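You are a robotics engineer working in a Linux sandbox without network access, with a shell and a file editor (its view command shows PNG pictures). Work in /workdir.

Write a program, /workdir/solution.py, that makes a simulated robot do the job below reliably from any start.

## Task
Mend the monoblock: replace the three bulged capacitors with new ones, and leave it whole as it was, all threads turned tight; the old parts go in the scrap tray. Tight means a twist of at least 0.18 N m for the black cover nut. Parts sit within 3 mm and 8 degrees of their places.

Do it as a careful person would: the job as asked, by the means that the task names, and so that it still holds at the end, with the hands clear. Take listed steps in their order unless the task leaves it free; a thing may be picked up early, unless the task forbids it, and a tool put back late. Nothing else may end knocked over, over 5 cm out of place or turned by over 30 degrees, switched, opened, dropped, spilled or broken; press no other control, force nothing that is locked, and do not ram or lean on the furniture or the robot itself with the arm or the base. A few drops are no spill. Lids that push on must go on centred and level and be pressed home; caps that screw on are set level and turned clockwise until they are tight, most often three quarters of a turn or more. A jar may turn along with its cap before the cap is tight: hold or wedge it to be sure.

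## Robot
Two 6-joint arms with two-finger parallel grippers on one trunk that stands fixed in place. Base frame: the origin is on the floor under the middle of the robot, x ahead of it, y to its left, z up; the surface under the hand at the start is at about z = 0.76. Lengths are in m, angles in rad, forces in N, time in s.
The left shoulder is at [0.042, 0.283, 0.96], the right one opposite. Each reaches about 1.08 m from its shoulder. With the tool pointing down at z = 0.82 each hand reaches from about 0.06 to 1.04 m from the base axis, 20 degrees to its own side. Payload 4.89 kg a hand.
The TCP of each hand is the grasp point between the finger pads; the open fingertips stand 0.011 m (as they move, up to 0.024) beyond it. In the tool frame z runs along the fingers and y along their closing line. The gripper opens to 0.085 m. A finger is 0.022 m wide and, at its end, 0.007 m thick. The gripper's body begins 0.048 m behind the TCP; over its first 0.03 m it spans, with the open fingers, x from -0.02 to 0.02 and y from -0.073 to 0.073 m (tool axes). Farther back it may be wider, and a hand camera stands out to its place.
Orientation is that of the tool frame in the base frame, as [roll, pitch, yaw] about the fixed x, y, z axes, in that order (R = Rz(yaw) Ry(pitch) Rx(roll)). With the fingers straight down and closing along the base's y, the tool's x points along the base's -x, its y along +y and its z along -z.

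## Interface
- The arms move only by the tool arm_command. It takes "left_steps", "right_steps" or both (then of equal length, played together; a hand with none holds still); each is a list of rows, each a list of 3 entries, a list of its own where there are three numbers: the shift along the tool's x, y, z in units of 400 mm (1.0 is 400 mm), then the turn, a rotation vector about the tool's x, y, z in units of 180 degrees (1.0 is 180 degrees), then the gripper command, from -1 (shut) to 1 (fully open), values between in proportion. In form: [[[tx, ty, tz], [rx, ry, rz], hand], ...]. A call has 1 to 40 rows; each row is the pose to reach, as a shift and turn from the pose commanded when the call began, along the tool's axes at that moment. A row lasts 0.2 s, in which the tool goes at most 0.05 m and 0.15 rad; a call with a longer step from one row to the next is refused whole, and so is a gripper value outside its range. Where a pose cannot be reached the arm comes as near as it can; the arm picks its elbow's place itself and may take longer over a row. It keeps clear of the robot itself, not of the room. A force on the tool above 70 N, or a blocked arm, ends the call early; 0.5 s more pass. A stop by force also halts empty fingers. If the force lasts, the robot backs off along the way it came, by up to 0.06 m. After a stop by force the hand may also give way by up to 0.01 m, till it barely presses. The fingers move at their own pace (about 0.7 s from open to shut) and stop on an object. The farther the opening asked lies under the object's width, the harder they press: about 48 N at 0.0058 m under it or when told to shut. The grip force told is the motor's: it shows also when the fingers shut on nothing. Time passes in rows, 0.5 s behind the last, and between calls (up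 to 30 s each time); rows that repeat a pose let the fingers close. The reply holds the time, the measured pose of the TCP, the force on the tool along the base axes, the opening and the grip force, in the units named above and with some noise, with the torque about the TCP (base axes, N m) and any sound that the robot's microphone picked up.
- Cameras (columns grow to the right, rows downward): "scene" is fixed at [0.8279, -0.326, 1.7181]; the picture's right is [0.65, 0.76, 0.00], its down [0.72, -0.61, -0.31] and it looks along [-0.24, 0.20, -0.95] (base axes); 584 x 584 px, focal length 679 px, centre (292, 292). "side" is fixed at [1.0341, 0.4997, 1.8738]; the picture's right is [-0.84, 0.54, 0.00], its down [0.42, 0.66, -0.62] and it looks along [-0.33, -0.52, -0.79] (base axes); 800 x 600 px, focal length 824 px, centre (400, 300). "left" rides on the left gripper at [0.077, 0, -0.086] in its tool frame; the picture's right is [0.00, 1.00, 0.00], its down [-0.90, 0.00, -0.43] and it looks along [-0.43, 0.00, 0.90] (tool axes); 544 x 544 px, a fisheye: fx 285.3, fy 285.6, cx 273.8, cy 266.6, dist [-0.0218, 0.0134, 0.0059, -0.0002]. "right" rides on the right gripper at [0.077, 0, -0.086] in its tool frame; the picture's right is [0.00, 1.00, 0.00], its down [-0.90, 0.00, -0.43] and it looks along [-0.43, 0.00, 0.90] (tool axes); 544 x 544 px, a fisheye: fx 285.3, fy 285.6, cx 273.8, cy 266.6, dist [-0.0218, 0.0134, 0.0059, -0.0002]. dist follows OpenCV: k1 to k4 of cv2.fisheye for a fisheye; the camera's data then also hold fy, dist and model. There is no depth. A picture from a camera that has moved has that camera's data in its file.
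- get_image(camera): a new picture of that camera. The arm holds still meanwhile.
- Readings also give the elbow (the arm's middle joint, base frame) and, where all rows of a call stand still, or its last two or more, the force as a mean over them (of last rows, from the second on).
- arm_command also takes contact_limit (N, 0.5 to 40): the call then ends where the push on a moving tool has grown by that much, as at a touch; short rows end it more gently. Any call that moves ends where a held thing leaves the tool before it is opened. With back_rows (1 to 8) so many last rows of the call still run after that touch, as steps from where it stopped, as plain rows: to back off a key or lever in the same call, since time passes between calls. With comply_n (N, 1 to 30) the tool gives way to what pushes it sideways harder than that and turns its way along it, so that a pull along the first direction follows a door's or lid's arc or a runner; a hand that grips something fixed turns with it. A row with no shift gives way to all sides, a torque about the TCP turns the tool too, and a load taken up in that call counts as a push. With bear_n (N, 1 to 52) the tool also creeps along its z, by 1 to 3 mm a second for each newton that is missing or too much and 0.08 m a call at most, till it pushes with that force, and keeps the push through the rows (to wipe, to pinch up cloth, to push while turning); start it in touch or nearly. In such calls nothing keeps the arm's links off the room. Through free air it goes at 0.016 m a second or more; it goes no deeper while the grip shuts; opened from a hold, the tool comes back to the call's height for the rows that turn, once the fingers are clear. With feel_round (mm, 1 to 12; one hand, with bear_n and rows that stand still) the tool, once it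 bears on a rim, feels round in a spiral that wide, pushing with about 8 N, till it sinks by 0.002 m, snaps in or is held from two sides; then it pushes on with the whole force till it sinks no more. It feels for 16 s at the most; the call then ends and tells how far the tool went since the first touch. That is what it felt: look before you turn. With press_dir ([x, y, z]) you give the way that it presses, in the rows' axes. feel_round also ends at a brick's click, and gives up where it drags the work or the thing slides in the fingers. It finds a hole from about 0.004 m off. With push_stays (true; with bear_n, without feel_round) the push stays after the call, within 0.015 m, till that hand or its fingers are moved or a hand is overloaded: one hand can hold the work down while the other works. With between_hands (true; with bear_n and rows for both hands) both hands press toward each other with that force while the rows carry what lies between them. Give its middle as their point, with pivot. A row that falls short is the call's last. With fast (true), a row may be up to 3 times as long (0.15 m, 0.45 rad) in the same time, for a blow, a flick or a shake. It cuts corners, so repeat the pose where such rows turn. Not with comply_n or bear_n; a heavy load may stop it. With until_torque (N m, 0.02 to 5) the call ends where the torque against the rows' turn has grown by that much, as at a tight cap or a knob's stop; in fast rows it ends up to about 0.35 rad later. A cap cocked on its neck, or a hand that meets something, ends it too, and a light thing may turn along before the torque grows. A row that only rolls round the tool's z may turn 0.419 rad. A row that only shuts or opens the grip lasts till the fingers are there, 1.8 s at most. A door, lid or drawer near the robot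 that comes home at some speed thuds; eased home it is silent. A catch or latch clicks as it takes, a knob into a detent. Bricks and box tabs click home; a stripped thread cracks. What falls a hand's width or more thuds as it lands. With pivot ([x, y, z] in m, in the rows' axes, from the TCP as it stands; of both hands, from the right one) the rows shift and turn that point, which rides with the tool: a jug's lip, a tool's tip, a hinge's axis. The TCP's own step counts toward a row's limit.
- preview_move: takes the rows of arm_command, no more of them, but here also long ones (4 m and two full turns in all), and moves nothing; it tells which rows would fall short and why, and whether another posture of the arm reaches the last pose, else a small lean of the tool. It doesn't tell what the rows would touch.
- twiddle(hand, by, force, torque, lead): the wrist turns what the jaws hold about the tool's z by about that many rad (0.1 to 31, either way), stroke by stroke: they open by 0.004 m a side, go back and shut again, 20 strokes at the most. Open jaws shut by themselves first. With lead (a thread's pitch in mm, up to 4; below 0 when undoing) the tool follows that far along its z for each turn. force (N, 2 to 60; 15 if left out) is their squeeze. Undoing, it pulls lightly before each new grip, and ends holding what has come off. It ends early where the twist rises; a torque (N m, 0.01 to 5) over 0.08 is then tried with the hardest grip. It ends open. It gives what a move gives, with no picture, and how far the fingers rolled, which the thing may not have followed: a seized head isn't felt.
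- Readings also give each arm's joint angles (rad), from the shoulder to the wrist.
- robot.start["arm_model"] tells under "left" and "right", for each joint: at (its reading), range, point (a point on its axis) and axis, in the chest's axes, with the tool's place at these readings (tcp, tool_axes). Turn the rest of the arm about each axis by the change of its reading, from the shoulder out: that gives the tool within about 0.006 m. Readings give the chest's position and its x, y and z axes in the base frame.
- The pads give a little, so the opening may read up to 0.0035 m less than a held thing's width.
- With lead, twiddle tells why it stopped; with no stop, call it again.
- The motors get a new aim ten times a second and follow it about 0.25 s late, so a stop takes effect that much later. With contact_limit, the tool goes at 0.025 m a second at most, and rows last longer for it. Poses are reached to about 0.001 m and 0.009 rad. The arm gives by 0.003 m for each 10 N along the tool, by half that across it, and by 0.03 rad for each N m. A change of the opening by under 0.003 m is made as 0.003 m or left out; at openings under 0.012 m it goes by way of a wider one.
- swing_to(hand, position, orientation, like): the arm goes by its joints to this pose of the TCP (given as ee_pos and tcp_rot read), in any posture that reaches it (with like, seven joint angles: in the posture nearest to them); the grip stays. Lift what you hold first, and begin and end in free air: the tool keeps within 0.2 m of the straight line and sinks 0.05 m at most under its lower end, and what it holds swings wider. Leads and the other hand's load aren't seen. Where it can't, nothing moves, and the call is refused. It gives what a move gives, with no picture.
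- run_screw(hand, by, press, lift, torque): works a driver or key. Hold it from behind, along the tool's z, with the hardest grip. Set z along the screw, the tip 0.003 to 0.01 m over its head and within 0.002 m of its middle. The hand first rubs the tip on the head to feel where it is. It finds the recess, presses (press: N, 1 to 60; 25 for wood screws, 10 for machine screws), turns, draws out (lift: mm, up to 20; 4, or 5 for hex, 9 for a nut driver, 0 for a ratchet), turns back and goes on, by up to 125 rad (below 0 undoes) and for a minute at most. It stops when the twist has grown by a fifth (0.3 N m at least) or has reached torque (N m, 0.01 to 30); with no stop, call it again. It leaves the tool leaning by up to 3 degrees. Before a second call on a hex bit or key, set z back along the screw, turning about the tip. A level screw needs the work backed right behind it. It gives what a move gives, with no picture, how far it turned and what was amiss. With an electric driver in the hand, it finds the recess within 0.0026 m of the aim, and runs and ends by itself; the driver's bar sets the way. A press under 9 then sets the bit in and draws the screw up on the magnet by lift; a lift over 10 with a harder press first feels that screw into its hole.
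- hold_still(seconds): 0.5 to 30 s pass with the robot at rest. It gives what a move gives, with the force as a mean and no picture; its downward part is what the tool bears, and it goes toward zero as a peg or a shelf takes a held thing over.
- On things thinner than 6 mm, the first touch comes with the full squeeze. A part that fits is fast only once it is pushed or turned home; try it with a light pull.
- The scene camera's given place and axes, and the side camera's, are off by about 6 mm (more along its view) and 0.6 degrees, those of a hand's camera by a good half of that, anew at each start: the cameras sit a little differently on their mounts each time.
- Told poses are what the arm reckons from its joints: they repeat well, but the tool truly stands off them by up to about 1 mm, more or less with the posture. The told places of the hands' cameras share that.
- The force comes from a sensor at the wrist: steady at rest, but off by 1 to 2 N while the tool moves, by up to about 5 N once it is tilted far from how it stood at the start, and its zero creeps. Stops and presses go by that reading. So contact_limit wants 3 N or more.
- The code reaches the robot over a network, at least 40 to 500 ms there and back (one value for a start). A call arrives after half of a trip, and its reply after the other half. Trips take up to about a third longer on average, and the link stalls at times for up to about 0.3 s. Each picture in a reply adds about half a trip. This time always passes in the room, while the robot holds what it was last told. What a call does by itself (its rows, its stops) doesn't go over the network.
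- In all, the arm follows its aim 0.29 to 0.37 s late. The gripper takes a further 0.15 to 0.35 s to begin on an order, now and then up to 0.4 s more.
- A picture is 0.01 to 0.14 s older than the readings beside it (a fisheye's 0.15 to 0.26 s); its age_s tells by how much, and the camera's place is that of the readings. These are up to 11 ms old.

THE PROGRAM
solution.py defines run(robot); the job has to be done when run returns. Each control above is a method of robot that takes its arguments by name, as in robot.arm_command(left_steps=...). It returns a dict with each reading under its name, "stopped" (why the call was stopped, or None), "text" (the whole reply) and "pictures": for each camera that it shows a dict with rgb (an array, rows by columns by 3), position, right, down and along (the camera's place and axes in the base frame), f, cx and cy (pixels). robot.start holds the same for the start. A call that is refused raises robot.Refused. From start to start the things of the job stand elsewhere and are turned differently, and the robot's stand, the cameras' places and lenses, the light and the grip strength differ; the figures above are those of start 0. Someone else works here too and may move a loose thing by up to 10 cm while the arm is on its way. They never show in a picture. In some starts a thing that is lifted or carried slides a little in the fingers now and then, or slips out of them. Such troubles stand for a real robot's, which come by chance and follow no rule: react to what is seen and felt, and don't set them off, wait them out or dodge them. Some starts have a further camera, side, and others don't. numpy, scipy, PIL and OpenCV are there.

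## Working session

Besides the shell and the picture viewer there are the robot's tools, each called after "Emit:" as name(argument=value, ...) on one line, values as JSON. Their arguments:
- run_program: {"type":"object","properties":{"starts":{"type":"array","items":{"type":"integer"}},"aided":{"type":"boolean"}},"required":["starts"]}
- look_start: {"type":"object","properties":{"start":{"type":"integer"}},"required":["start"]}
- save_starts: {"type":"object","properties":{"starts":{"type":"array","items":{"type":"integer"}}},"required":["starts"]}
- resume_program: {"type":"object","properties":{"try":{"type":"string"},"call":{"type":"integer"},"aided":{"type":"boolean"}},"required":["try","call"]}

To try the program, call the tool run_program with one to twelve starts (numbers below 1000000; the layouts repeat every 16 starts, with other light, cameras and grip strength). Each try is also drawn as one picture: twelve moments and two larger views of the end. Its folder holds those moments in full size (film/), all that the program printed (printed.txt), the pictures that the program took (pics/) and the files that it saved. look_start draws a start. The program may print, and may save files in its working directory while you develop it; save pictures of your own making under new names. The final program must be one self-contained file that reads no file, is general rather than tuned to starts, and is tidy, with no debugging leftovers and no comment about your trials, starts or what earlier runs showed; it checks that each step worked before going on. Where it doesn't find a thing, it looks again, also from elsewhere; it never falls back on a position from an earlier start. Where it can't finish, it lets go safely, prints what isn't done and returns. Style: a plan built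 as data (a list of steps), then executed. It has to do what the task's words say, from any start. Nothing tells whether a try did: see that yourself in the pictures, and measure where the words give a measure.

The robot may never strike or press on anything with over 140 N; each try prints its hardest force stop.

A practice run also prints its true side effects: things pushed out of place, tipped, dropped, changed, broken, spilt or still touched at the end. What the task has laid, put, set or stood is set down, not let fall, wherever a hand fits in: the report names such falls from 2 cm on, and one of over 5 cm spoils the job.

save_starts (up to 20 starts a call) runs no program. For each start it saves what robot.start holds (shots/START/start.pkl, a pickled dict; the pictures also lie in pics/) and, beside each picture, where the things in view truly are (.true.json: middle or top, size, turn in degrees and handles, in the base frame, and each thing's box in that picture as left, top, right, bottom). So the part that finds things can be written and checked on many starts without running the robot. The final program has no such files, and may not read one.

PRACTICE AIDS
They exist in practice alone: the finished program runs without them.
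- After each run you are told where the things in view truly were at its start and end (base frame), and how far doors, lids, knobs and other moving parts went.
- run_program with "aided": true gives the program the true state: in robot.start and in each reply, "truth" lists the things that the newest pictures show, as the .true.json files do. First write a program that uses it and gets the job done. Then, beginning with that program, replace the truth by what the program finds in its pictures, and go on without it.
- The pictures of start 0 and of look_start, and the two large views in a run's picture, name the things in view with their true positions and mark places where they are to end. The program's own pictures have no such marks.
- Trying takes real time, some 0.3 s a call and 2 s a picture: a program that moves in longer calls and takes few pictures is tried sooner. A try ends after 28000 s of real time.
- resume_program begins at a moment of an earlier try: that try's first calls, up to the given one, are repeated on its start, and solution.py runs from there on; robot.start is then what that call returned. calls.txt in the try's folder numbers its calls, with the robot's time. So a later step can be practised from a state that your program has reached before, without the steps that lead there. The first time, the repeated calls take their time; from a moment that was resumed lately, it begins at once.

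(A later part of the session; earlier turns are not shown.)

Emit:
run_program(starts=[1,2,7,8,9,10,11,12,13,14,15,4], aided=true)

```text
start 1: the program ran to its end; ended at 52 s after 30 calls; force stops 0; side effects: none; picture: runs/013_start1/film.png
truly, at the start (base frame, m): finned cover middle [0.738, -0.06, 0.835], turned -90.0 degrees; new capacitor middle [0.641, -0.3, 0.784], turned 63.0 degrees; new capacitor middle [0.84, -0.198, 0.772], turned -6.0 degrees; new capacitor middle [0.644, 0.015, 0.784], turned 39.0 degrees; black cover nut middle [0.738, 0.023, 0.855], turned -90.0 degrees; black cover nut middle [0.738, -0.143, 0.855], turned -90.0 degrees; scrap tray top [0.723, -0.392, 0.776], turned -90.0 degrees; scrap tray middle [0.723, -0.392, 0.784], turned -90.0 degrees; monoblock chassis middle [0.738, -0.057, 0.813], turned -90.0 degrees; teal job board middle [0.708, -0.08, 0.772], turned -90.0 degrees; sponge middle [0.9, -0.37, 0.776]; block battery middle [0.87, -0.202, 0.768], turned -81.0 degrees; cross screwdriver middle [0.94, 0.14, 0.775], turned -6.0 degrees; flat screwdriver middle [0.95, 0.085, 0.775], turned 5.0 degrees
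truly, at the end (base frame, m): finned cover middle [0.738, -0.06, 0.835], turned -90.0 degrees; new capacitor middle [0.641, -0.3, 0.784], turned 63.0 degrees; new capacitor middle [0.84, -0.198, 0.772], turned -6.0 degrees; new capacitor middle [0.644, 0.015, 0.784], turned 39.0 degrees; black cover nut middle [0.738, 0.023, 0.855], turned -90.0 degrees; black cover nut middle [0.738, -0.143, 0.855], turned -90.0 degrees; scrap tray top [0.723, -0.392, 0.776], turned -90.0 degrees; monoblock chassis middle [0.738, -0.057, 0.813], turned -90.0 degrees; insulating tape middle [0.89, -0.1, 0.769], turned -90.0 degrees; teal job board middle [0.708, -0.08, 0.772], turned -90.0 degrees; block battery middle [0.87, -0.202, 0.768], turned -81.0 degrees; pliers middle [0.94, -0.008, 0.768], turned -10.0 degrees; insulating tape middle [0.97, -0.11, 0.769], turned -90.0 degrees; block battery middle [0.929, -0.222, 0.768], turned -110.0 degrees; flat screwdriver middle [0.95, 0.085, 0.775], turned 5.0 degrees; glass fuse middle [1.0, -0.2, 0.763], turned -90.0 degrees

start 2: the program ran to its end; ended at 47 s after 30 calls; force stops 0; side effects: none; picture: runs/013_start2/film.png
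truly, at the start (base frame, m): finned cover middle [0.838, -0.01, 0.835], turned -90.0 degrees; new capacitor middle [0.824, -0.142, 0.784], turned 87.0 degrees; new capacitor middle [0.736, -0.165, 0.784], turned -55.0 degrees; new capacitor middle [0.946, 0.022, 0.772], turned 31.0 degrees; black cover nut middle [0.838, 0.073, 0.855], turned -90.0 degrees; black cover nut middle [0.838, -0.093, 0.855], turned -90.0 degrees; scrap tray top [0.825, -0.326, 0.776], turned 70.0 degrees; scrap tray middle [0.825, -0.326, 0.784], turned 70.0 degrees; monoblock chassis middle [0.838, -0.007, 0.813], turned -90.0 degrees; teal job board middle [0.808, -0.03, 0.772], turned -90.0 degrees
truly, at the end (base frame, m): finned cover middle [0.838, -0.01, 0.835], turned -90.0 degrees; new capacitor middle [0.824, -0.142, 0.784], turned 87.0 degrees; new capacitor middle [0.736, -0.165, 0.784], turned -55.0 degrees; new capacitor middle [0.946, 0.022, 0.772], turned 31.0 degrees; black cover nut middle [0.838, 0.073, 0.855], turned -90.0 degrees; black cover nut middle [0.838, -0.093, 0.855], turned -90.0 degrees; scrap tray top [0.825, -0.326, 0.776], turned 70.0 degrees; monoblock chassis middle [0.838, -0.007, 0.813], turned -90.0 degrees; insulating tape middle [0.99, -0.05, 0.769], turned -90.0 degrees; teal job board middle [0.808, -0.03, 0.772], turned -90.0 degrees; block battery middle [0.97, -0.152, 0.768], turned -80.0 degrees; pliers middle [1.04, 0.042, 0.768], turned -10.0 degrees; insulating tape middle [1.07, -0.06, 0.769], turned -90.0 degrees; block battery middle [1.029, -0.172, 0.768], turned -110.0 degrees; flat screwdriver middle [1.05, 0.135, 0.775], turned 5.0 degrees; glass fuse middle [1.1, -0.15, 0.763], turned -90.0 degrees

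start 7: the program ran to its end; ended at 54 s after 30 calls; force stops 0; side effects: none; picture: runs/013_start7/film.png
truly, at the start (base frame, m): finned cover middle [0.838, -0.01, 0.835], turned -90.0 degrees; new capacitor middle [0.723, -0.184, 0.785], turned 25.0 degrees; new capacitor middle [0.946, 0.009, 0.772], turned -159.0 degrees; new capacitor middle [0.781, -0.145, 0.785], turned -30.0 degrees; black cover nut middle [0.838, 0.073, 0.855], turned -90.0 degrees; black cover nut middle [0.838, -0.093, 0.855], turned -90.0 degrees; scrap tray top [0.769, -0.316, 0.776], turned -88.0 degrees; monoblock chassis middle [0.838, -0.007, 0.813], turned -90.0 degrees; teal job board middle [0.808, -0.03, 0.772], turned -90.0 degrees; scrap tray middle [0.769, -0.316, 0.784], turned -88.0 degrees
truly, at the end (base frame, m): finned cover middle [0.838, -0.01, 0.835], turned -90.0 degrees; new capacitor middle [0.723, -0.184, 0.785], turned 25.0 degrees; new capacitor middle [0.946, 0.009, 0.772], turned -159.0 degrees; new capacitor middle [0.781, -0.145, 0.785], turned -30.0 degrees; black cover nut middle [0.838, 0.073, 0.855], turned -90.0 degrees; black cover nut middle [0.838, -0.093, 0.855], turned -90.0 degrees; scrap tray top [0.769, -0.316, 0.776], turned -88.0 degrees; monoblock chassis middle [0.838, -0.007, 0.813], turned -90.0 degrees; insulating tape middle [0.99, -0.05, 0.769], turned -90.0 degrees; teal job board middle [0.808, -0.03, 0.772], turned -90.0 degrees; block battery middle [0.97, -0.152, 0.768], turned -80.0 degrees; pliers middle [1.04, 0.042, 0.768], turned -10.0 degrees; insulating tape middle [1.07, -0.06, 0.769], turned -90.0 degrees; block battery middle [1.029, -0.172, 0.768], turned -110.0 degrees; flat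 screwdriver middle [1.05, 0.135, 0.775], turned 5.0 degrees; glass fuse middle [1.1, -0.15, 0.763], turned -90.0 degrees

start 8: the program ran to its end; ended at 48 s after 30 calls; force stops 0; side effects: none; picture: runs/013_start8/film.png
truly, at the start (base frame, m): finned cover middle [0.788, -0.06, 0.835], turned -90.0 degrees; new capacitor middle [0.711, -0.192, 0.784], turned 91.0 degrees; new capacitor middle [0.896, -0.021, 0.772], turned -106.0 degrees; new capacitor middle [0.696, -0.273, 0.785], turned 13.0 degrees; black cover nut middle [0.788, 0.023, 0.855], turned -90.0 degrees; black cover nut middle [0.788, -0.143, 0.855], turned -90.0 degrees; scrap tray top [0.773, -0.392, 0.776], turned -90.0 degrees; scrap tray middle [0.773, -0.392, 0.784], turned -90.0 degrees; monoblock chassis middle [0.788, -0.056, 0.813], turned -90.0 degrees; teal job board middle [0.758, -0.08, 0.772], turned -90.0 degrees
truly, at the end (base frame, m): finned cover middle [0.788, -0.06, 0.835], turned -90.0 degrees; new capacitor middle [0.711, -0.191, 0.785], turned 91.0 degrees; new capacitor middle [0.896, -0.021, 0.772], turned -106.0 degrees; new capacitor middle [0.696, -0.273, 0.785], turned 13.0 degrees; black cover nut middle [0.788, 0.023, 0.855], turned -90.0 degrees; black cover nut middle [0.788, -0.143, 0.855], turned -90.0 degrees; scrap tray top [0.773, -0.392, 0.776], turned -90.0 degrees; monoblock chassis middle [0.788, -0.056, 0.813], turned -90.0 degrees; insulating tape middle [0.94, -0.1, 0.769], turned -90.0 degrees; block battery middle [0.92, -0.201, 0.768], turned -80.0 degrees; teal job board middle [0.758, -0.08, 0.772], turned -90.0 degrees; pliers middle [0.99, -0.008, 0.768], turned -10.0 degrees; insulating tape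 middle [1.02, -0.11, 0.769], turned -90.0 degrees; block battery middle [0.979, -0.221, 0.768], turned -110.0 degrees; flat screwdriver middle [1.0, 0.085, 0.775], turned 5.0 degrees; glass fuse middle [1.05, -0.2, 0.763], turned -90.0 degrees

start 9: the program ran to its end; ended at 44 s after 30 calls; force stops 0; side effects: none; picture: runs/013_start9/film.png
truly, at the start (base frame, m): finned cover middle [0.688, -0.06, 0.835], turned -90.0 degrees; new capacitor middle [0.767, -0.327, 0.785], turned 175.0 degrees; new capacitor middle [0.793, -0.14, 0.772], turned 122.0 degrees; new capacitor middle [0.678, -0.29, 0.784], turned -17.0 degrees; black cover nut middle [0.688, 0.023, 0.855], turned -90.0 degrees; black cover nut middle [0.688, -0.143, 0.855], turned -90.0 degrees; scrap tray top [0.647, -0.373, 0.776], turned -91.0 degrees; scrap tray middle [0.647, -0.373, 0.784], turned -91.0 degrees; monoblock chassis middle [0.688, -0.057, 0.813], turned -90.0 degrees; teal job board middle [0.658, -0.08, 0.772], turned -90.0 degrees; cross screwdriver middle [0.89, 0.14, 0.775], turned -6.0 degrees; flat screwdriver middle [0.9, 0.085, 0.775], turned 5.0 degrees; sponge middle [0.85, -0.37, 0.776]; pliers middle [0.89, -0.008, 0.768], turned -10.0 degrees; insulating tape middle [0.84, -0.1, 0.769], turned -90.0 degrees; steel parts dish middle [0.87, 0.32, 0.781], turned -90.0 degrees
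truly, at the end (base frame, m): finned cover middle [0.688, -0.06, 0.835], turned -90.0 degrees; new capacitor middle [0.767, -0.327, 0.785], turned 175.0 degrees; new capacitor middle [0.793, -0.14, 0.772], turned 122.0 degrees; new capacitor middle [0.678, -0.29, 0.784], turned -17.0 degrees; black cover nut middle [0.688, 0.023, 0.855], turned -90.0 degrees; black cover nut middle [0.688, -0.143, 0.855], turned -90.0 degrees; scrap tray top [0.647, -0.373, 0.776], turned -91.0 degrees; monoblock chassis middle [0.688, -0.057, 0.813], turned -90.0 degrees; insulating tape middle [0.84, -0.1, 0.769], turned -90.0 degrees; teal job board middle [0.658, -0.08, 0.772], turned -90.0 degrees; block battery middle [0.82, -0.201, 0.768], turned -80.0 degrees; pliers middle [0.89, -0.008, 0.768], turned -10.0 degrees; insulating tape middle [0.92, -0.11, 0.769], turned -90.0 degrees; block battery middle [0.879, -0.221, 0.768], turned -110.0 degrees; flat screwdriver middle [0.9, 0.085, 0.775], turned 5.0 degrees; glass fuse middle [0.95, -0.2, 0.763], turned -90.0 degrees

start 10: the program ran to its end; ended at 44 s after 30 calls; force stops 0; side effects: none; picture: runs/013_start10/film.png
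truly, at the start (base frame, m): finned cover middle [0.738, -0.06, 0.835], turned -90.0 degrees; new capacitor middle [0.637, -0.039, 0.785], turned -63.0 degrees; new capacitor middle [0.623, -0.124, 0.785], turned 50.0 degrees; new capacitor middle [0.825, -0.244, 0.784], turned 91.0 degrees; black cover nut middle [0.738, 0.023, 0.855], turned -90.0 degrees; black cover nut middle [0.738, -0.143, 0.855], turned -90.0 degrees; scrap tray top [0.723, -0.392, 0.776], turned -90.0 degrees; monoblock chassis middle [0.738, -0.057, 0.813], turned -90.0 degrees; teal job board middle [0.708, -0.08, 0.772], turned -90.0 degrees; scrap tray middle [0.723, -0.392, 0.784], turned -90.0 degrees
truly, at the end (base frame, m): finned cover middle [0.738, -0.06, 0.835], turned -90.0 degrees; new capacitor middle [0.637, -0.039, 0.785], turned -63.0 degrees; new capacitor middle [0.623, -0.124, 0.785], turned 50.0 degrees; new capacitor middle [0.825, -0.244, 0.784], turned 91.0 degrees; black cover nut middle [0.738, 0.023, 0.855], turned -90.0 degrees; black cover nut middle [0.738, -0.143, 0.855], turned -90.0 degrees; scrap tray top [0.723, -0.392, 0.776], turned -90.0 degrees; monoblock chassis middle [0.738, -0.057, 0.813], turned -90.0 degrees; insulating tape middle [0.89, -0.1, 0.769], turned -90.0 degrees; block battery middle [0.87, -0.202, 0.768], turned -80.0 degrees; teal job board middle [0.708, -0.08, 0.772], turned -90.0 degrees; pliers middle [0.94, -0.008, 0.768], turned -10.0 degrees; insulating tape middle [0.97, -0.11, 0.769], turned -90.0 degrees; block battery middle [0.929, -0.222, 0.768], turned -110.0 degrees; flat screwdriver middle [0.95, 0.085, 0.775], turned 5.0 degrees; glass fuse middle [1.0, -0.2, 0.763], turned -90.0 degrees

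start 11: the program ran to its end; ended at 44 s after 30 calls; force stops 0; side effects: none; picture: runs/013_start11/film.png
truly, at the start (base frame, m): finned cover middle [0.888, -0.11, 0.835], turned -90.0 degrees; new capacitor middle [0.986, -0.2, 0.778], turned -106.0 degrees; new capacitor middle [0.779, -0.14, 0.784], turned -10.0 degrees; new capacitor middle [0.787, -0.297, 0.784], turned 14.0 degrees; black cover nut middle [0.888, -0.027, 0.855], turned -90.0 degrees; black cover nut middle [0.888, -0.193, 0.855], turned -90.0 degrees; scrap tray top [0.873, -0.442, 0.776], turned -90.0 degrees; scrap tray middle [0.873, -0.442, 0.784], turned -90.0 degrees; teal job board middle [0.858, -0.13, 0.772], turned -90.0 degrees
truly, at the end (base frame, m): finned cover middle [0.888, -0.11, 0.835], turned -90.0 degrees; new capacitor middle [0.986, -0.2, 0.778], turned -106.0 degrees; new capacitor middle [0.78, -0.14, 0.785], turned -10.0 degrees; new capacitor middle [0.787, -0.296, 0.785], turned 14.0 degrees; black cover nut middle [0.888, -0.027, 0.855], turned -90.0 degrees; black cover nut middle [0.888, -0.193, 0.855], turned -90.0 degrees; scrap tray top [0.873, -0.442, 0.776], turned -90.0 degrees; monoblock chassis middle [0.888, -0.107, 0.813], turned -90.0 degrees; insulating tape middle [1.04, -0.15, 0.769], turned -90.0 degrees; block battery middle [1.02, -0.252, 0.768], turned -80.0 degrees; teal job board middle [0.858, -0.13, 0.772], turned -90.0 degrees; pliers middle [1.09, -0.058, 0.768], turned -10.0 degrees; insulating tape middle [1.12, -0.16, 0.769], turned -90.0 degrees; block battery middle [1.079, -0.272, 0.768], turned -110.0 degrees; flat screwdriver middle [1.1, 0.035, 0.775], turned 5.0 degrees; glass fuse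 middle [1.15, -0.25, 0.763], turned -90.0 degrees

start 12: the program ran to its end; ended at 41 s after 30 calls; force stops 0; side effects: none; picture: runs/013_start12/film.png
truly, at the start (base frame, m): finned cover middle [0.788, -0.01, 0.835], turned -90.0 degrees; new capacitor middle [0.897, 0.028, 0.772], turned 77.0 degrees; new capacitor middle [0.661, -0.083, 0.784], turned 60.0 degrees; new capacitor middle [0.747, -0.159, 0.784], turned -63.0 degrees; black cover nut middle [0.788, 0.073, 0.855], turned -90.0 degrees; black cover nut middle [0.788, -0.093, 0.855], turned -90.0 degrees; scrap tray top [0.773, -0.342, 0.776], turned -90.0 degrees; steel parts dish middle [0.97, 0.37, 0.781], turned -90.0 degrees; monoblock chassis middle [0.788, -0.006, 0.813], turned -90.0 degrees; cross screwdriver middle [0.99, 0.19, 0.775], turned -6.0 degrees; scrap tray middle [0.773, -0.342, 0.784], turned -90.0 degrees; steel cup middle [0.94, 0.51, 0.785], turned -90.0 degrees; teal job board middle [0.758, -0.03, 0.772], turned -90.0 degrees; flat screwdriver middle [1.0, 0.135, 0.775], turned 5.0 degrees
truly, at the end (base frame, m): finned cover middle [0.788, -0.01, 0.835], turned -90.0 degrees; new capacitor middle [0.897, 0.028, 0.772], turned 77.0 degrees; new capacitor middle [0.662, -0.082, 0.785], turned 60.0 degrees; new capacitor middle [0.748, -0.16, 0.785], turned -63.0 degrees; black cover nut middle [0.788, 0.073, 0.855], turned -90.0 degrees; black cover nut middle [0.788, -0.093, 0.855], turned -90.0 degrees; scrap tray top [0.773, -0.342, 0.776], turned -90.0 degrees; monoblock chassis middle [0.788, -0.006, 0.813], turned -90.0 degrees; insulating tape middle [0.94, -0.05, 0.769], turned -90.0 degrees; teal job board middle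 [0.758, -0.03, 0.772], turned -90.0 degrees; block battery middle [0.92, -0.151, 0.768], turned -80.0 degrees; pliers middle [0.99, 0.042, 0.768], turned -10.0 degrees; insulating tape middle [1.02, -0.06, 0.769], turned -90.0 degrees; block battery middle [0.979, -0.171, 0.768], turned -110.0 degrees; flat screwdriver middle [1.0, 0.135, 0.775], turned 5.0 degrees; glass fuse middle [1.05, -0.15, 0.763], turned -90.0 degrees

start 13: the program ran to its end; ended at 49 s after 30 calls; force stops 0; side effects: none; picture: runs/013_start13/film.png
truly, at the start (base frame, m): finned cover middle [0.788, -0.01, 0.835], turned -90.0 degrees; new capacitor middle [0.886, 0.026, 0.772], turned 1.0 degrees; new capacitor middle [0.689, -0.155, 0.784], turned 68.0 degrees; new capacitor middle [0.808, -0.246, 0.796], turned -94.0 degrees; black cover nut middle [0.788, 0.073, 0.855], turned -90.0 degrees; black cover nut middle [0.788, -0.093, 0.855], turned -90.0 degrees; scrap tray top [0.773, -0.342, 0.776], turned -90.0 degrees; scrap tray middle [0.773, -0.342, 0.784], turned -90.0 degrees; teal job board middle [0.758, -0.03, 0.772], turned -90.0 degrees; monoblock chassis middle [0.788, -0.007, 0.813], turned -90.0 degrees
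truly, at the end (base frame, m): finned cover middle [0.788, -0.01, 0.835], turned -90.0 degrees; new capacitor middle [0.886, 0.026, 0.772], turned 1.0 degrees; new capacitor middle [0.689, -0.155, 0.784], turned 68.0 degrees; new capacitor middle [0.808, -0.246, 0.796], turned -94.0 degrees; black cover nut middle [0.788, 0.073, 0.855], turned -90.0 degrees; black cover nut middle [0.788, -0.093, 0.855], turned -90.0 degrees; scrap tray top [0.773, -0.342, 0.776], turned -90.0 degrees; monoblock chassis middle [0.788, -0.007, 0.813], turned -90.0 degrees; insulating tape middle [0.94, -0.05, 0.769], turned -90.0 degrees; teal job board middle [0.758, -0.03, 0.772], turned -90.0 degrees; block battery middle [0.92, -0.151, 0.768], turned -80.0 degrees; pliers middle [0.99, 0.042, 0.768], turned -10.0 degrees; insulating tape middle [1.02, -0.06, 0.769], turned -90.0 degrees; block battery middle [0.979, -0.171, 0.768], turned -110.0 degrees; flat screwdriver middle [1.0, 0.135, 0.775], turned 5.0 degrees; glass fuse middle [1.05, -0.15, 0.763], turned -90.0 degrees

start 14: the program ran to its end; ended at 46 s after 30 calls; force stops 0; side effects: none; picture: runs/013_start14/film.png
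truly, at the start (base frame, m): finned cover middle [0.788, -0.06, 0.835], turned -90.0 degrees; new capacitor middle [0.832, -0.184, 0.785], turned 52.0 degrees; new capacitor middle [0.845, -0.282, 0.785], turned 158.0 degrees; new capacitor middle [0.896, 0.012, 0.772], turned 160.0 degrees; black cover nut middle [0.788, 0.023, 0.855], turned -90.0 degrees; black cover nut middle [0.788, -0.143, 0.855], turned -90.0 degrees; scrap tray top [0.773, -0.392, 0.776], turned -90.0 degrees; scrap tray middle [0.773, -0.392, 0.784], turned -90.0 degrees; monoblock chassis middle [0.788, -0.057, 0.813], turned -90.0 degrees; teal job board middle [0.758, -0.08, 0.772], turned -90.0 degrees
truly, at the end (base frame, m): finned cover middle [0.788, -0.06, 0.835], turned -90.0 degrees; new capacitor middle [0.832, -0.184, 0.785], turned 52.0 degrees; new capacitor middle [0.845, -0.282, 0.785], turned 158.0 degrees; new capacitor middle [0.896, 0.012, 0.772], turned 160.0 degrees; black cover nut middle [0.788, 0.023, 0.855], turned -90.0 degrees; black cover nut middle [0.788, -0.143, 0.855], turned -90.0 degrees; scrap tray top [0.773, -0.392, 0.776], turned -90.0 degrees; monoblock chassis middle [0.788, -0.057, 0.813], turned -90.0 degrees; insulating tape middle [0.94, -0.1, 0.769], turned -90.0 degrees; teal job board middle [0.758, -0.08, 0.772], turned -90.0 degrees; block battery middle [0.92, -0.202, 0.768], turned -80.0 degrees; pliers middle [0.99, -0.008, 0.768], turned -10.0 degrees; insulating tape middle [1.02, -0.11, 0.769], turned -90.0 degrees; block battery middle [0.979, -0.222, 0.768], turned -110.0 degrees; flat screwdriver middle [1.0, 0.085, 0.775], turned 5.0 degrees; glass fuse middle [1.05, -0.2, 0.763], turned -90.0 degrees

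start 15: the program ran to its end; ended at 43 s after 30 calls; force stops 0; side effects: none; picture: runs/013_start15/film.png
truly, at the start (base frame, m): finned cover middle [0.738, -0.01, 0.835], turned -90.0 degrees; new capacitor middle [0.779, 0.152, 0.785], turned -40.0 degrees; new capacitor middle [0.621, -0.05, 0.785], turned 23.0 degrees; new capacitor middle [0.601, -0.219, 0.784], turned 81.0 degrees; black cover nut middle [0.738, 0.073, 0.855], turned -90.0 degrees; black cover nut middle [0.738, -0.093, 0.855], turned -90.0 degrees; scrap tray top [0.724, -0.327, 0.776], turned 91.0 degrees; scrap tray middle [0.724, -0.327, 0.784], turned 91.0 degrees; monoblock chassis middle [0.738, -0.007, 0.813], turned -90.0 degrees; teal job board middle [0.708, -0.03, 0.772], turned -90.0 degrees
truly, at the end (base frame, m): finned cover middle [0.738, -0.01, 0.835], turned -90.0 degrees; new capacitor middle [0.779, 0.152, 0.785], turned -40.0 degrees; new capacitor middle [0.621, -0.05, 0.785], turned 23.0 degrees; new capacitor middle [0.601, -0.219, 0.784], turned 81.0 degrees; black cover nut middle [0.738, 0.073, 0.855], turned -90.0 degrees; black cover nut middle [0.738, -0.093, 0.855], turned -90.0 degrees; scrap tray top [0.724, -0.327, 0.776], turned 91.0 degrees; monoblock chassis middle [0.738, -0.007, 0.813], turned -90.0 degrees; insulating tape middle [0.89, -0.05, 0.769], turned -90.0 degrees; teal job board middle [0.708, -0.03, 0.772], turned -90.0 degrees; block battery middle [0.87, -0.152, 0.768], turned -80.0 degrees; pliers middle [0.94, 0.042, 0.768], turned -10.0 degrees; insulating tape middle [0.97, -0.06, 0.769], turned -90.0 degrees; block battery middle [0.929, -0.172, 0.768], turned -110.0 degrees; flat screwdriver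 middle [0.95, 0.135, 0.775], turned 5.0 degrees; glass fuse middle [1.0, -0.15, 0.763], turned -90.0 degrees

start 4: the program ran to its end; ended at 52 s after 30 calls; force stops 0; side effects: none; picture: runs/013_start4/film.png
truly, at the start (base frame, m): finned cover middle [0.838, -0.01, 0.835], turned -90.0 degrees; new capacitor middle [0.732, -0.107, 0.784], turned 112.0 degrees; new capacitor middle [0.709, -0.171, 0.784], turned 89.0 degrees; new capacitor middle [0.899, -0.144, 0.784], turned 29.0 degrees; black cover nut middle [0.838, 0.073, 0.855], turned -90.0 degrees; black cover nut middle [0.838, -0.093, 0.855], turned -90.0 degrees; scrap tray top [0.823, -0.342, 0.776], turned -90.0 degrees; scrap tray middle [0.823, -0.342, 0.784], turned -90.0 degrees; monoblock chassis middle [0.838, -0.007, 0.813], turned -90.0 degrees; teal job board middle [0.808, -0.03, 0.772], turned -90.0 degrees
truly, at the end (base frame, m): finned cover middle [0.838, -0.01, 0.835], turned -90.0 degrees; new capacitor middle [0.732, -0.107, 0.784], turned 113.0 degrees; new capacitor middle [0.709, -0.171, 0.784], turned 89.0 degrees; new capacitor middle [0.899, -0.144, 0.784], turned 29.0 degrees; black cover nut middle [0.838, 0.073, 0.855], turned -90.0 degrees; black cover nut middle [0.838, -0.093, 0.855], turned -90.0 degrees; scrap tray top [0.823, -0.342, 0.776], turned -90.0 degrees; monoblock chassis middle [0.838, -0.007, 0.813], turned -90.0 degrees; insulating tape middle [0.99, -0.05, 0.769], turned -90.0 degrees; teal job board middle [0.808, -0.03, 0.772], turned -90.0 degrees; block battery middle [0.97, -0.152, 0.768], turned -80.0 degrees; pliers middle [1.04, 0.042, 0.768], turned -10.0 degrees; insulating tape middle [1.07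, -0.06, 0.769], turned -90.0 degrees; block battery middle [1.029, -0.172, 0.768], turned -110.0 degrees; flat screwdriver middle [1.05, 0.135, 0.775], turned 5.0 degrees; glass fuse middle [1.1, -0.15, 0.763], turned -90.0 degrees
```

```bash
cd /workdir && ls && ls dev tmp runs && cat mk.sh && cat dev/a_core.py
```

```text
__pycache__
dev
mk.sh
pics
runs
shots
solution.py
start0
tmp
dev:
a_core.py
b_hand.py
c_see.py
d_space.py
dbg.py
lib0.py
x1.py
x2.py
x3.py

runs:
002_start0
003_start0
004_start0
005_start0
006_start0
007_start0
008_start0
009_start0
009_start11
009_start2
009_start7
010_start0
011_start0
011_start1
011_start12
011_start14
011_start8
011_start9
012_start0
012_start16
013_start1
013_start10
013_start11
013_start12
013_start13
013_start14
013_start15
013_start2
013_start4
013_start7
013_start8
013_start9

tmp:
X.pkl
a.jpg
a.png
b.jpg
ba.py
ba2.py
env.py
fake.py
m.py
m_left0.jpg
m_left1.jpg
m_right0.jpg
m_right1.jpg
m_scene0.jpg
m_scene1.jpg
mont.py
t1.py
t_kin.py
tab.py
#!/bin/bash
cd /workdir/dev; cat "$@" > ../solution.py; python3 -m py_compile ../solution.py
import cv2
import numpy as np
from scipy import ndimage
from scipy.optimize import least_squares
from scipy.spatial.transform import Rotation

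UP = np.array([0.0, 0.0, 1.0])
QUARTER = np.pi / 2


class Trouble(Exception):
    """A step did not work out."""


# ---------------------------------------------------------------- geometry

def vec(*parts):
    return np.hstack(parts).astype(float)


def unit(v):
    return v / (np.linalg.norm(v, axis=-1, keepdims=True) + 1e-12)


def wrap(angle, period=2 * np.pi):
    return (angle + period / 2) % period - period / 2


def heading(angle):
    return np.stack([np.cos(angle), np.sin(angle), np.zeros_like(angle)], -1)


def bearing(v):
    return np.arctan2(v[..., 1], v[..., 0])


def spin(rotvec):
    return Rotation.from_rotvec(rotvec).as_matrix()


def pose(place=(0, 0, 0), axes=np.eye(3)):
    t = np.eye(4)
    t[:3, :3], t[:3, 3] = axes, place
    return t


def flat_pose(x, y, z, yaw=0.0):
    return pose((x, y, z), spin(UP * yaw))


def yaw_of(t):
    return float(bearing(t[:3, 0]))


def shifted(t, by):
    return pose(t[:3, 3] + by, t[:3, :3])


def carry(t, points):
    """Points of a frame in the frame around it; t may be a stack of poses."""
    points = np.asarray(points, float)
    if t.ndim == 2:
        return points @ t[:3, :3].T + t[:3, 3]
    return points @ np.swapaxes(t[..., :3, :3], -1, -2) + t[..., None, :3, 3]


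def inverse(t):
    return pose(-t[:3, :3].T @ t[:3, 3], t[:3, :3].T)


def turn_between(a, b):
    return Rotation.from_matrix(b[:3, :3] @ a[:3, :3].T).as_rotvec()


def fingers_down(yaw=0.0, tilt=0.0, cant=0.0):
    """Tool axes. At yaw 0 the camera is on the robot's side; a tilt above 0 leans the wrist away from the
    camera's side, about the closing line; cant leans the closing line itself."""
    return spin(UP * yaw) @ np.diag([-1.0, 1.0, -1.0]) @ spin([cant, 0, 0]) @ spin([0, tilt, 0])


def grid(*axes):
    return np.stack(np.meshgrid(*axes, indexing="ij"), -1).reshape(-1, len(axes)).astype(float)


def straight(a, b, step=0.045, turn_step=0.14):
    """Poses along the straight way from a to b, without a."""
    shift, turn = b[:3, 3] - a[:3, 3], turn_between(a, b)
    n = int(max(1, np.ceil(np.linalg.norm(shift) / step - 1e-6), np.ceil(np.linalg.norm(turn) / turn_step)))
    return [pose(a[:3, 3] + shift * k / n, spin(turn * k / n) @ a[:3, :3]) for k in range(1, n + 1)]


class Chain:
    """Closed-form kinematics of one arm, with the lengths taken from the robot's own model."""

    def __init__(self, start, side):
        model = start["arm_model"][side]
        point, axis = np.array(model["point"]), np.array(model["axis"])
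        across = axis[1]
        self.sign = float(np.sign(axis[0, 2]))
        self.base = point[0] + start["chest position"]
        self.upper = np.linalg.norm(np.cross(point[3] - point[1], across))
        self.fore = np.linalg.norm(np.cross(point[4] - point[3], across))
        self.aside = (point[6] - point[0]) @ across
        self.wrist = abs((point[6] - point[5]) @ axis[5])
        self.hand = (model["tcp"] - point[5]) @ np.array(model["tool_axes"])[2]
        self.limits = np.delete(np.array(model["range"]), 2, 0)

    def joints(self, t):
        """Joint angles for tool poses (..., 4, 4), and the reach to spare in m (below 0: not reached)."""
        t = np.asarray(t)
        x, z = t[..., :3, 0], t[..., :3, 2]
        centre = t[..., :3, 3] - self.hand * z - self.base
        far = np.maximum(np.hypot(centre[..., 0], centre[..., 1]), 0.2)
        azimuth = bearing(centre) - np.arcsin(self.aside / far)
        out, across = heading(azimuth), heading(azimuth + QUARTER)
        bend = np.arcsin(np.clip(-self.sign * (z * across).sum(-1), -1, 1))
        pitch = np.arctan2(-(z * out).sum(-1), -z[..., 2])
        r = np.sqrt(far ** 2 - self.aside ** 2) - self.wrist * np.cos(pitch)
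        h = centre[..., 2] + self.wrist * np.sin(pitch)
        span = np.hypot(r, h)
        elbow = np.arccos(np.clip((span ** 2 - self.upper ** 2 - self.fore ** 2) / (2 * self.upper * self.fore), -1, 1))
        lift = np.arctan2(r, h) - np.arctan2(self.fore * np.sin(elbow), self.upper + self.fore * np.cos(elbow))
        x0 = UP * np.sin(pitch)[..., None] - out * np.cos(pitch)[..., None]
        roll = np.arctan2((x * np.cross(z, x0)).sum(-1), (x * x0).sum(-1))
        q = np.stack([self.sign * azimuth, lift, elbow, lift + elbow - pitch, bend + QUARTER, self.sign * roll], -1)
        inside = ((q > self.limits[:, 0] + 0.03) & (q < self.limits[:, 1] - 0.03)).all(-1) & (np.abs(bend) < 1.25)
        spare = self.upper + self.fore - span
        return q, np.where(inside, spare, np.minimum(spare, -0.01))

    def links(self, q):
        """The tool's axes, and the places of the elbow, two wrist joints and wrist centre, for joint angles."""
        turn, lift, elbow, wrist, bend, roll = np.moveaxis(q, -1, 0)[..., None]
        out, across = heading(self.sign * turn[..., 0]), heading(self.sign * turn[..., 0] + QUARTER)
        pitch = lift + elbow - wrist
        middle = self.base + self.upper * (out * np.sin(lift) + UP * np.cos(lift))
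        first = middle + self.fore * (out * np.sin(lift + elbow) + UP * np.cos(lift + elbow))
        second = first + self.aside * across
        x0 = UP * np.sin(pitch) - out * np.cos(pitch)
        z = self.sign * across * np.cos(bend) - (UP * np.cos(pitch) + out * np.sin(pitch)) * np.sin(bend)
        x = x0 * np.cos(roll) + np.cross(z, x0) * np.sin(self.sign * roll)
        return np.stack([x, np.cross(z, x), z], -1), np.stack([middle, first, second, second - self.wrist * x0], -2)

    def within_reach(self, t, spare=0.005):
        """The pose, drawn toward the shoulder as far as it takes."""
        for _ in range(3):
            lack = spare - self.joints(t)[1]
            if lack > 0:
                t = shifted(t, unit((self.base - t[:3, 3] + self.hand * t[:3, 2]) * [1, 1, 0]) * lack)
        return t

    def swing(self, a, b, step=0.045):
        """Poses from a to b, without a: the TCP goes straight, the wrist joints turn evenly."""
        qa, qb = self.joints(a)[0], self.joints(b)[0]
        fine = self.links(qa + (qb - qa) * np.linspace(0, 1, 17)[:, None])[0]
        turn = Rotation.from_matrix(fine[1:] @ fine[:-1].transpose(0, 2, 1)).magnitude().max() * 16
        n = int(np.ceil(max(np.linalg.norm(b[:3, 3] - a[:3, 3]) / step, turn / 0.135)))
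        share = np.arange(1, n)[:, None] / max(n, 1)
        places = a[:3, 3] + (b[:3, 3] - a[:3, 3]) * share
        return [pose(p, r) for p, r in zip(places, self.links(qa + (qb - qa) * share)[0])] + [b]
```

```bash
cd /workdir && cat dev/b_hand.py dev/c_see.py
```

```text
# ---------------------------------------------------------------- cameras

class View:
    """One picture with the camera that took it."""

    def __init__(self, picture, mount=np.eye(4)):
        self.rgb = np.asarray(picture["rgb"])
        axes = np.stack([picture["right"], picture["down"], picture["along"]], 1)
        self.told = pose(picture["position"], Rotation.from_matrix(axes).as_matrix())
        self.frame = self.told @ mount
        self.focal = vec(picture["f"], picture.get("fy", picture["f"]))
        self.centre = vec(picture["cx"], picture["cy"])
        self.fisheye = picture.get("model") == "fisheye"
        self.dist = vec(picture.get("dist", []), np.zeros(5))[:5]
        rows, columns = np.indices(self.rgb.shape[:2])
        lens = np.hypot(columns - self.centre[0], rows - self.centre[1]) < 1.05 * self.focal[0]
        self.usable = (lens | (not self.fisheye)).astype(np.uint8)
        self.layers = {}

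    @property
    def eye(self):
        return self.frame[:3, 3]

    def pixels(self, points):
        p = (np.asarray(points) - self.eye) @ self.frame[:3, :3]
        k = self.dist
        if self.fisheye:
            r = np.hypot(p[..., 0], p[..., 1]) + 1e-12
            angle = np.arctan2(r, p[..., 2])
            a2 = np.minimum(angle * angle, 2.0)
            flat = p[..., :2] * (angle * (1 + a2 * (k[0] + a2 * (k[1] + a2 * (k[2] + a2 * k[3])))) / r)[..., None]
        else:
            flat = p[..., :2] / np.maximum(p[..., 2:], 1e-6)
            r2 = np.minimum((flat * flat).sum(-1), 1.0)
            flat = flat * (1 + r2 * (k[0] + r2 * (k[1] + r2 * k[4])))[..., None]
        return self.centre + self.focal * flat

    def hide(self, tool, balls):
        """Marks the pixels that these balls of a tool cover as not usable."""
        centres = carry(tool, balls[:, :3])
        depth = (centres - self.eye) @ self.frame[:3, 2]
        sizes = self.focal[0] * (1.25 * balls[:, 3] + 0.001) / np.linalg.norm(centres - self.eye, axis=1)
        for (u, v), size in zip(self.pixels(centres[depth > 0.02]), sizes[depth > 0.02]):
            cv2.circle(self.usable, (int(u), int(v)), int(size + 1), 0, -1)

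    def sample(self, image, points, outside=0):
        """Values of an image of this view at points in the room."""
        uv = self.pixels(points).astype(np.float32)
        flat = uv.reshape(-1, 2)
        grid = np.concatenate([flat, np.zeros((-len(flat) % 512, 2), np.float32)]).reshape(-1, 512, 2)
        values = cv2.remap(image, grid, None, cv2.INTER_LINEAR, borderValue=(outside,) * 4)
        return values.reshape(-1, *image.shape[2:])[:len(flat)].reshape(uv.shape[:-1] + image.shape[2:])


# ---------------------------------------------------------------- arms

class Link:
    """The line to the robot; keeps the newest readings."""

    def __init__(self, robot):
        self.robot, self.last = robot, robot.start

    def call(self, name, **arguments):
        try:
            reply = getattr(self.robot, name)(**arguments)
        except self.robot.Refused as refusal:
            raise Trouble(f"the robot refused {name}: {refusal}") from refusal
        if "t" in reply:
            self.last = reply
        return reply


class Hand:
    """One arm with its gripper and camera."""

    def __init__(self, link, side):
        self.link, self.side = link, side
        self.chain = Chain(link.robot.start, side)
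        self.aim = self.now
        self.opening = min(self.width, 0.085)
        self.mount = np.eye(4)
        self.load = np.zeros((0, 4))
        self.camera = inverse(self.now) @ View(link.robot.start["pictures"][side]).told

    def balls(self):
        """Balls in the tool frame that wrap the gripper and what it holds."""
        return np.vstack([tool_balls(max(self.width, self.opening)), self.load])

    def reading(self, name):
        return np.array(self.link.last[f"{self.side}_{name}"], float)

    @property
    def now(self):
        return pose(self.reading("ee_pos"), Rotation.from_euler("xyz", self.reading("tcp_rot")).as_matrix())

    @property
    def width(self):
        return float(self.reading("grip_width"))

    @property
    def force(self):
        return self.reading("force")

    def heard(self, sound):
        return any(sound in line for line in self.link.last["text"].splitlines() if "heard" in line)

    def play(self, poses, **options):
        """Runs through the poses. Returns why it stopped early, or None."""
        grip = float(np.clip(self.opening / 0.085 * 2 - 1, -1, 1))
        for first in range(0, len(poses), 40):
            part, back = poses[first:first + 40], inverse(self.aim)
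            steps = [back @ t for t in part]
            rows = [[(s[:3, 3] / 0.4).tolist(), (Rotation.from_matrix(s[:3, :3]).as_rotvec() / np.pi).tolist(), grip]
                    for s in steps]
            reply = self.link.call("arm_command", **{f"{self.side}_steps": rows}, **options)
            stopped = reply["stopped"] or ("out of reach" if "out of reach" in reply["text"] else None)
            self.aim = self.now if stopped or "bear_n" in options else part[-1]
            if stopped:
                return stopped
        return None

    def slide(self, target, step=0.04, rest=0, **options):
        return self.play(straight(self.aim, target, step) + [target] * rest, **options)

    def grip(self, opening):
        self.opening = opening
        self.play([self.aim])
        return self.width

    def look(self):
        view = View(self.link.call("get_image", camera=self.side)["pictures"][self.side], self.mount)
        view.hide(view.told @ inverse(self.camera), self.balls())
        return view


# ---------------------------------------------------------------- seeing

SHADES = {
    "red": lambda r, g, b: (r - g - np.abs(g - b)) / (r + 20),
    "green": lambda r, g, b: (g - np.maximum(r, b)) / (g + 20),
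    "blue": lambda r, g, b: (b - np.maximum(r, g)) / (b + 20),
    "yellow": lambda r, g, b: (g - b - 2 * np.abs(0.85 * r - g)) / (g + 20),
    "teal": lambda r, g, b: (np.minimum(g, b) - r - np.abs(g - b)) / (g + 20),
}


def shade(view, name):
    """An image of how much each pixel has of a colour."""
    if name not in view.layers:
        view.layers[name] = SHADES[name](*cv2.split(view.rgb.astype(np.float32))).astype(np.float32)
    return view.layers[name]


class Chart:
    """A square grid over a part of the bench."""

    def __init__(self, centre, half, cell):
        self.cell, self.corner = cell, np.asarray(centre[:2]) - half
        self.shape = tuple(np.ceil(2 * np.broadcast_to(half, 2) / cell).astype(int))

    def place(self, cells, z):
        cells = np.asarray(cells)
        return np.concatenate([self.corner + cells * self.cell, np.full(cells.shape[:-1] + (1,), z)], -1)

    def plane(self, z):
        return self.place(np.moveaxis(np.indices(self.shape), 0, -1), z)

    def read(self, image, points):
        cells = np.moveaxis((points[..., :2] - self.corner) / self.cell, -1, 0)
        return ndimage.map_coordinates(image, cells, order=1, mode="nearest")

    def patches(self, mask, z, least=0.0):
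        """The connected parts of a mask as sets of points, largest first."""
        labels, count = ndimage.label(mask)
        sizes = np.bincount(labels.ravel(), minlength=count + 1)[1:] * self.cell ** 2
        return [self.place(np.argwhere(labels == k + 1), z) for k in np.argsort(-sizes) if sizes[k] >= least]


def landmarks(view, z):
    """Distinct spots of a picture laid flat on the bench: places, rays in the camera's axes, looks."""
    chart = Chart(view.eye + view.frame[:3, 2] * 0.08, 0.26, 0.0008)
    plane = chart.plane(z)
    flat = view.sample(cv2.cvtColor(view.rgb, cv2.COLOR_RGB2GRAY), plane)
    mask = cv2.erode(view.sample(view.usable, plane), np.ones((9, 9), np.uint8))
    spots, looks = cv2.SIFT_create(1500, contrastThreshold=0.012).detectAndCompute(flat, mask)
    if len(spots) < 10:
        return None
    places = chart.place([spot.pt[::-1] for spot in spots], z)
    return places, unit((places - view.eye) @ view.frame[:3, :3]), looks, np.array([(s.angle, s.size) for s in spots])


def calibrate(views, z):
    """How a hand's camera truly sits on its mount, from spots seen in several pictures, and where these are."""
    found = [(view, marks) for view in views if (marks := landmarks(view, z))]
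    pairs = []
    for k, (one, a) in enumerate(found):
        for other, b in found[:k]:
            near = cv2.BFMatcher().knnMatch(a[2], b[2], k=2)
            i, j = np.array([(m.queryIdx, m.trainIdx) for m, n in near if m.distance < 0.8 * n.distance], int).reshape(-1, 2).T
            good = ((np.linalg.norm(a[0][i] - b[0][j], axis=1) < 0.05) & (a[3][i, 1] < 12)
                    & (np.abs(wrap(a[3][i, 0] - b[3][j, 0], 360)) < 20))
            pairs.append((one.told, other.told, a[1][i[good]], b[1][j[good]]))
    if sum(len(pair[2]) for pair in pairs) < 80:
        raise Trouble("the hand's camera shows too little to be calibrated")

    def rays(x):
        mount = pose(x[:3], spin(x[3:]))
        for one, other, a, b in pairs:
            one, other = one @ mount, other @ mount
            yield one[:3, 3], other[:3, 3] - one[:3, 3], a @ one[:3, :3].T, b @ other[:3, :3].T

    def misses(x):
        parts = [x[:3] * 100, x[3:] * 50]
        for _, base, a, b in rays(x):
            na, nb = np.cross(base, a), np.cross(base, b)
            parts.append(285 * (na * b).sum(1) / np.sqrt((na ** 2).sum(1) + (nb ** 2).sum(1)))
        return np.concatenate(parts)

    x = least_squares(misses, np.zeros(6), loss="soft_l1", f_scale=0.5, x_scale=1e-3).x
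    x = least_squares(misses, x, loss="cauchy", f_scale=0.3, x_scale=1e-3).x
    spots = []
    for eye, base, a, b in rays(x):
        normal = np.cross(a, b)
        good = (np.linalg.norm(normal, axis=1) > 0.25) & (np.abs(unit(normal) @ base) < 0.0006)
        depth = (np.cross(base, b) * normal).sum(1) / ((normal ** 2).sum(1) + 1e-12)
        spots.append((eye + a * depth[:, None])[good])
    return pose(x[:3], spin(x[3:])), np.vstack(spots)
```

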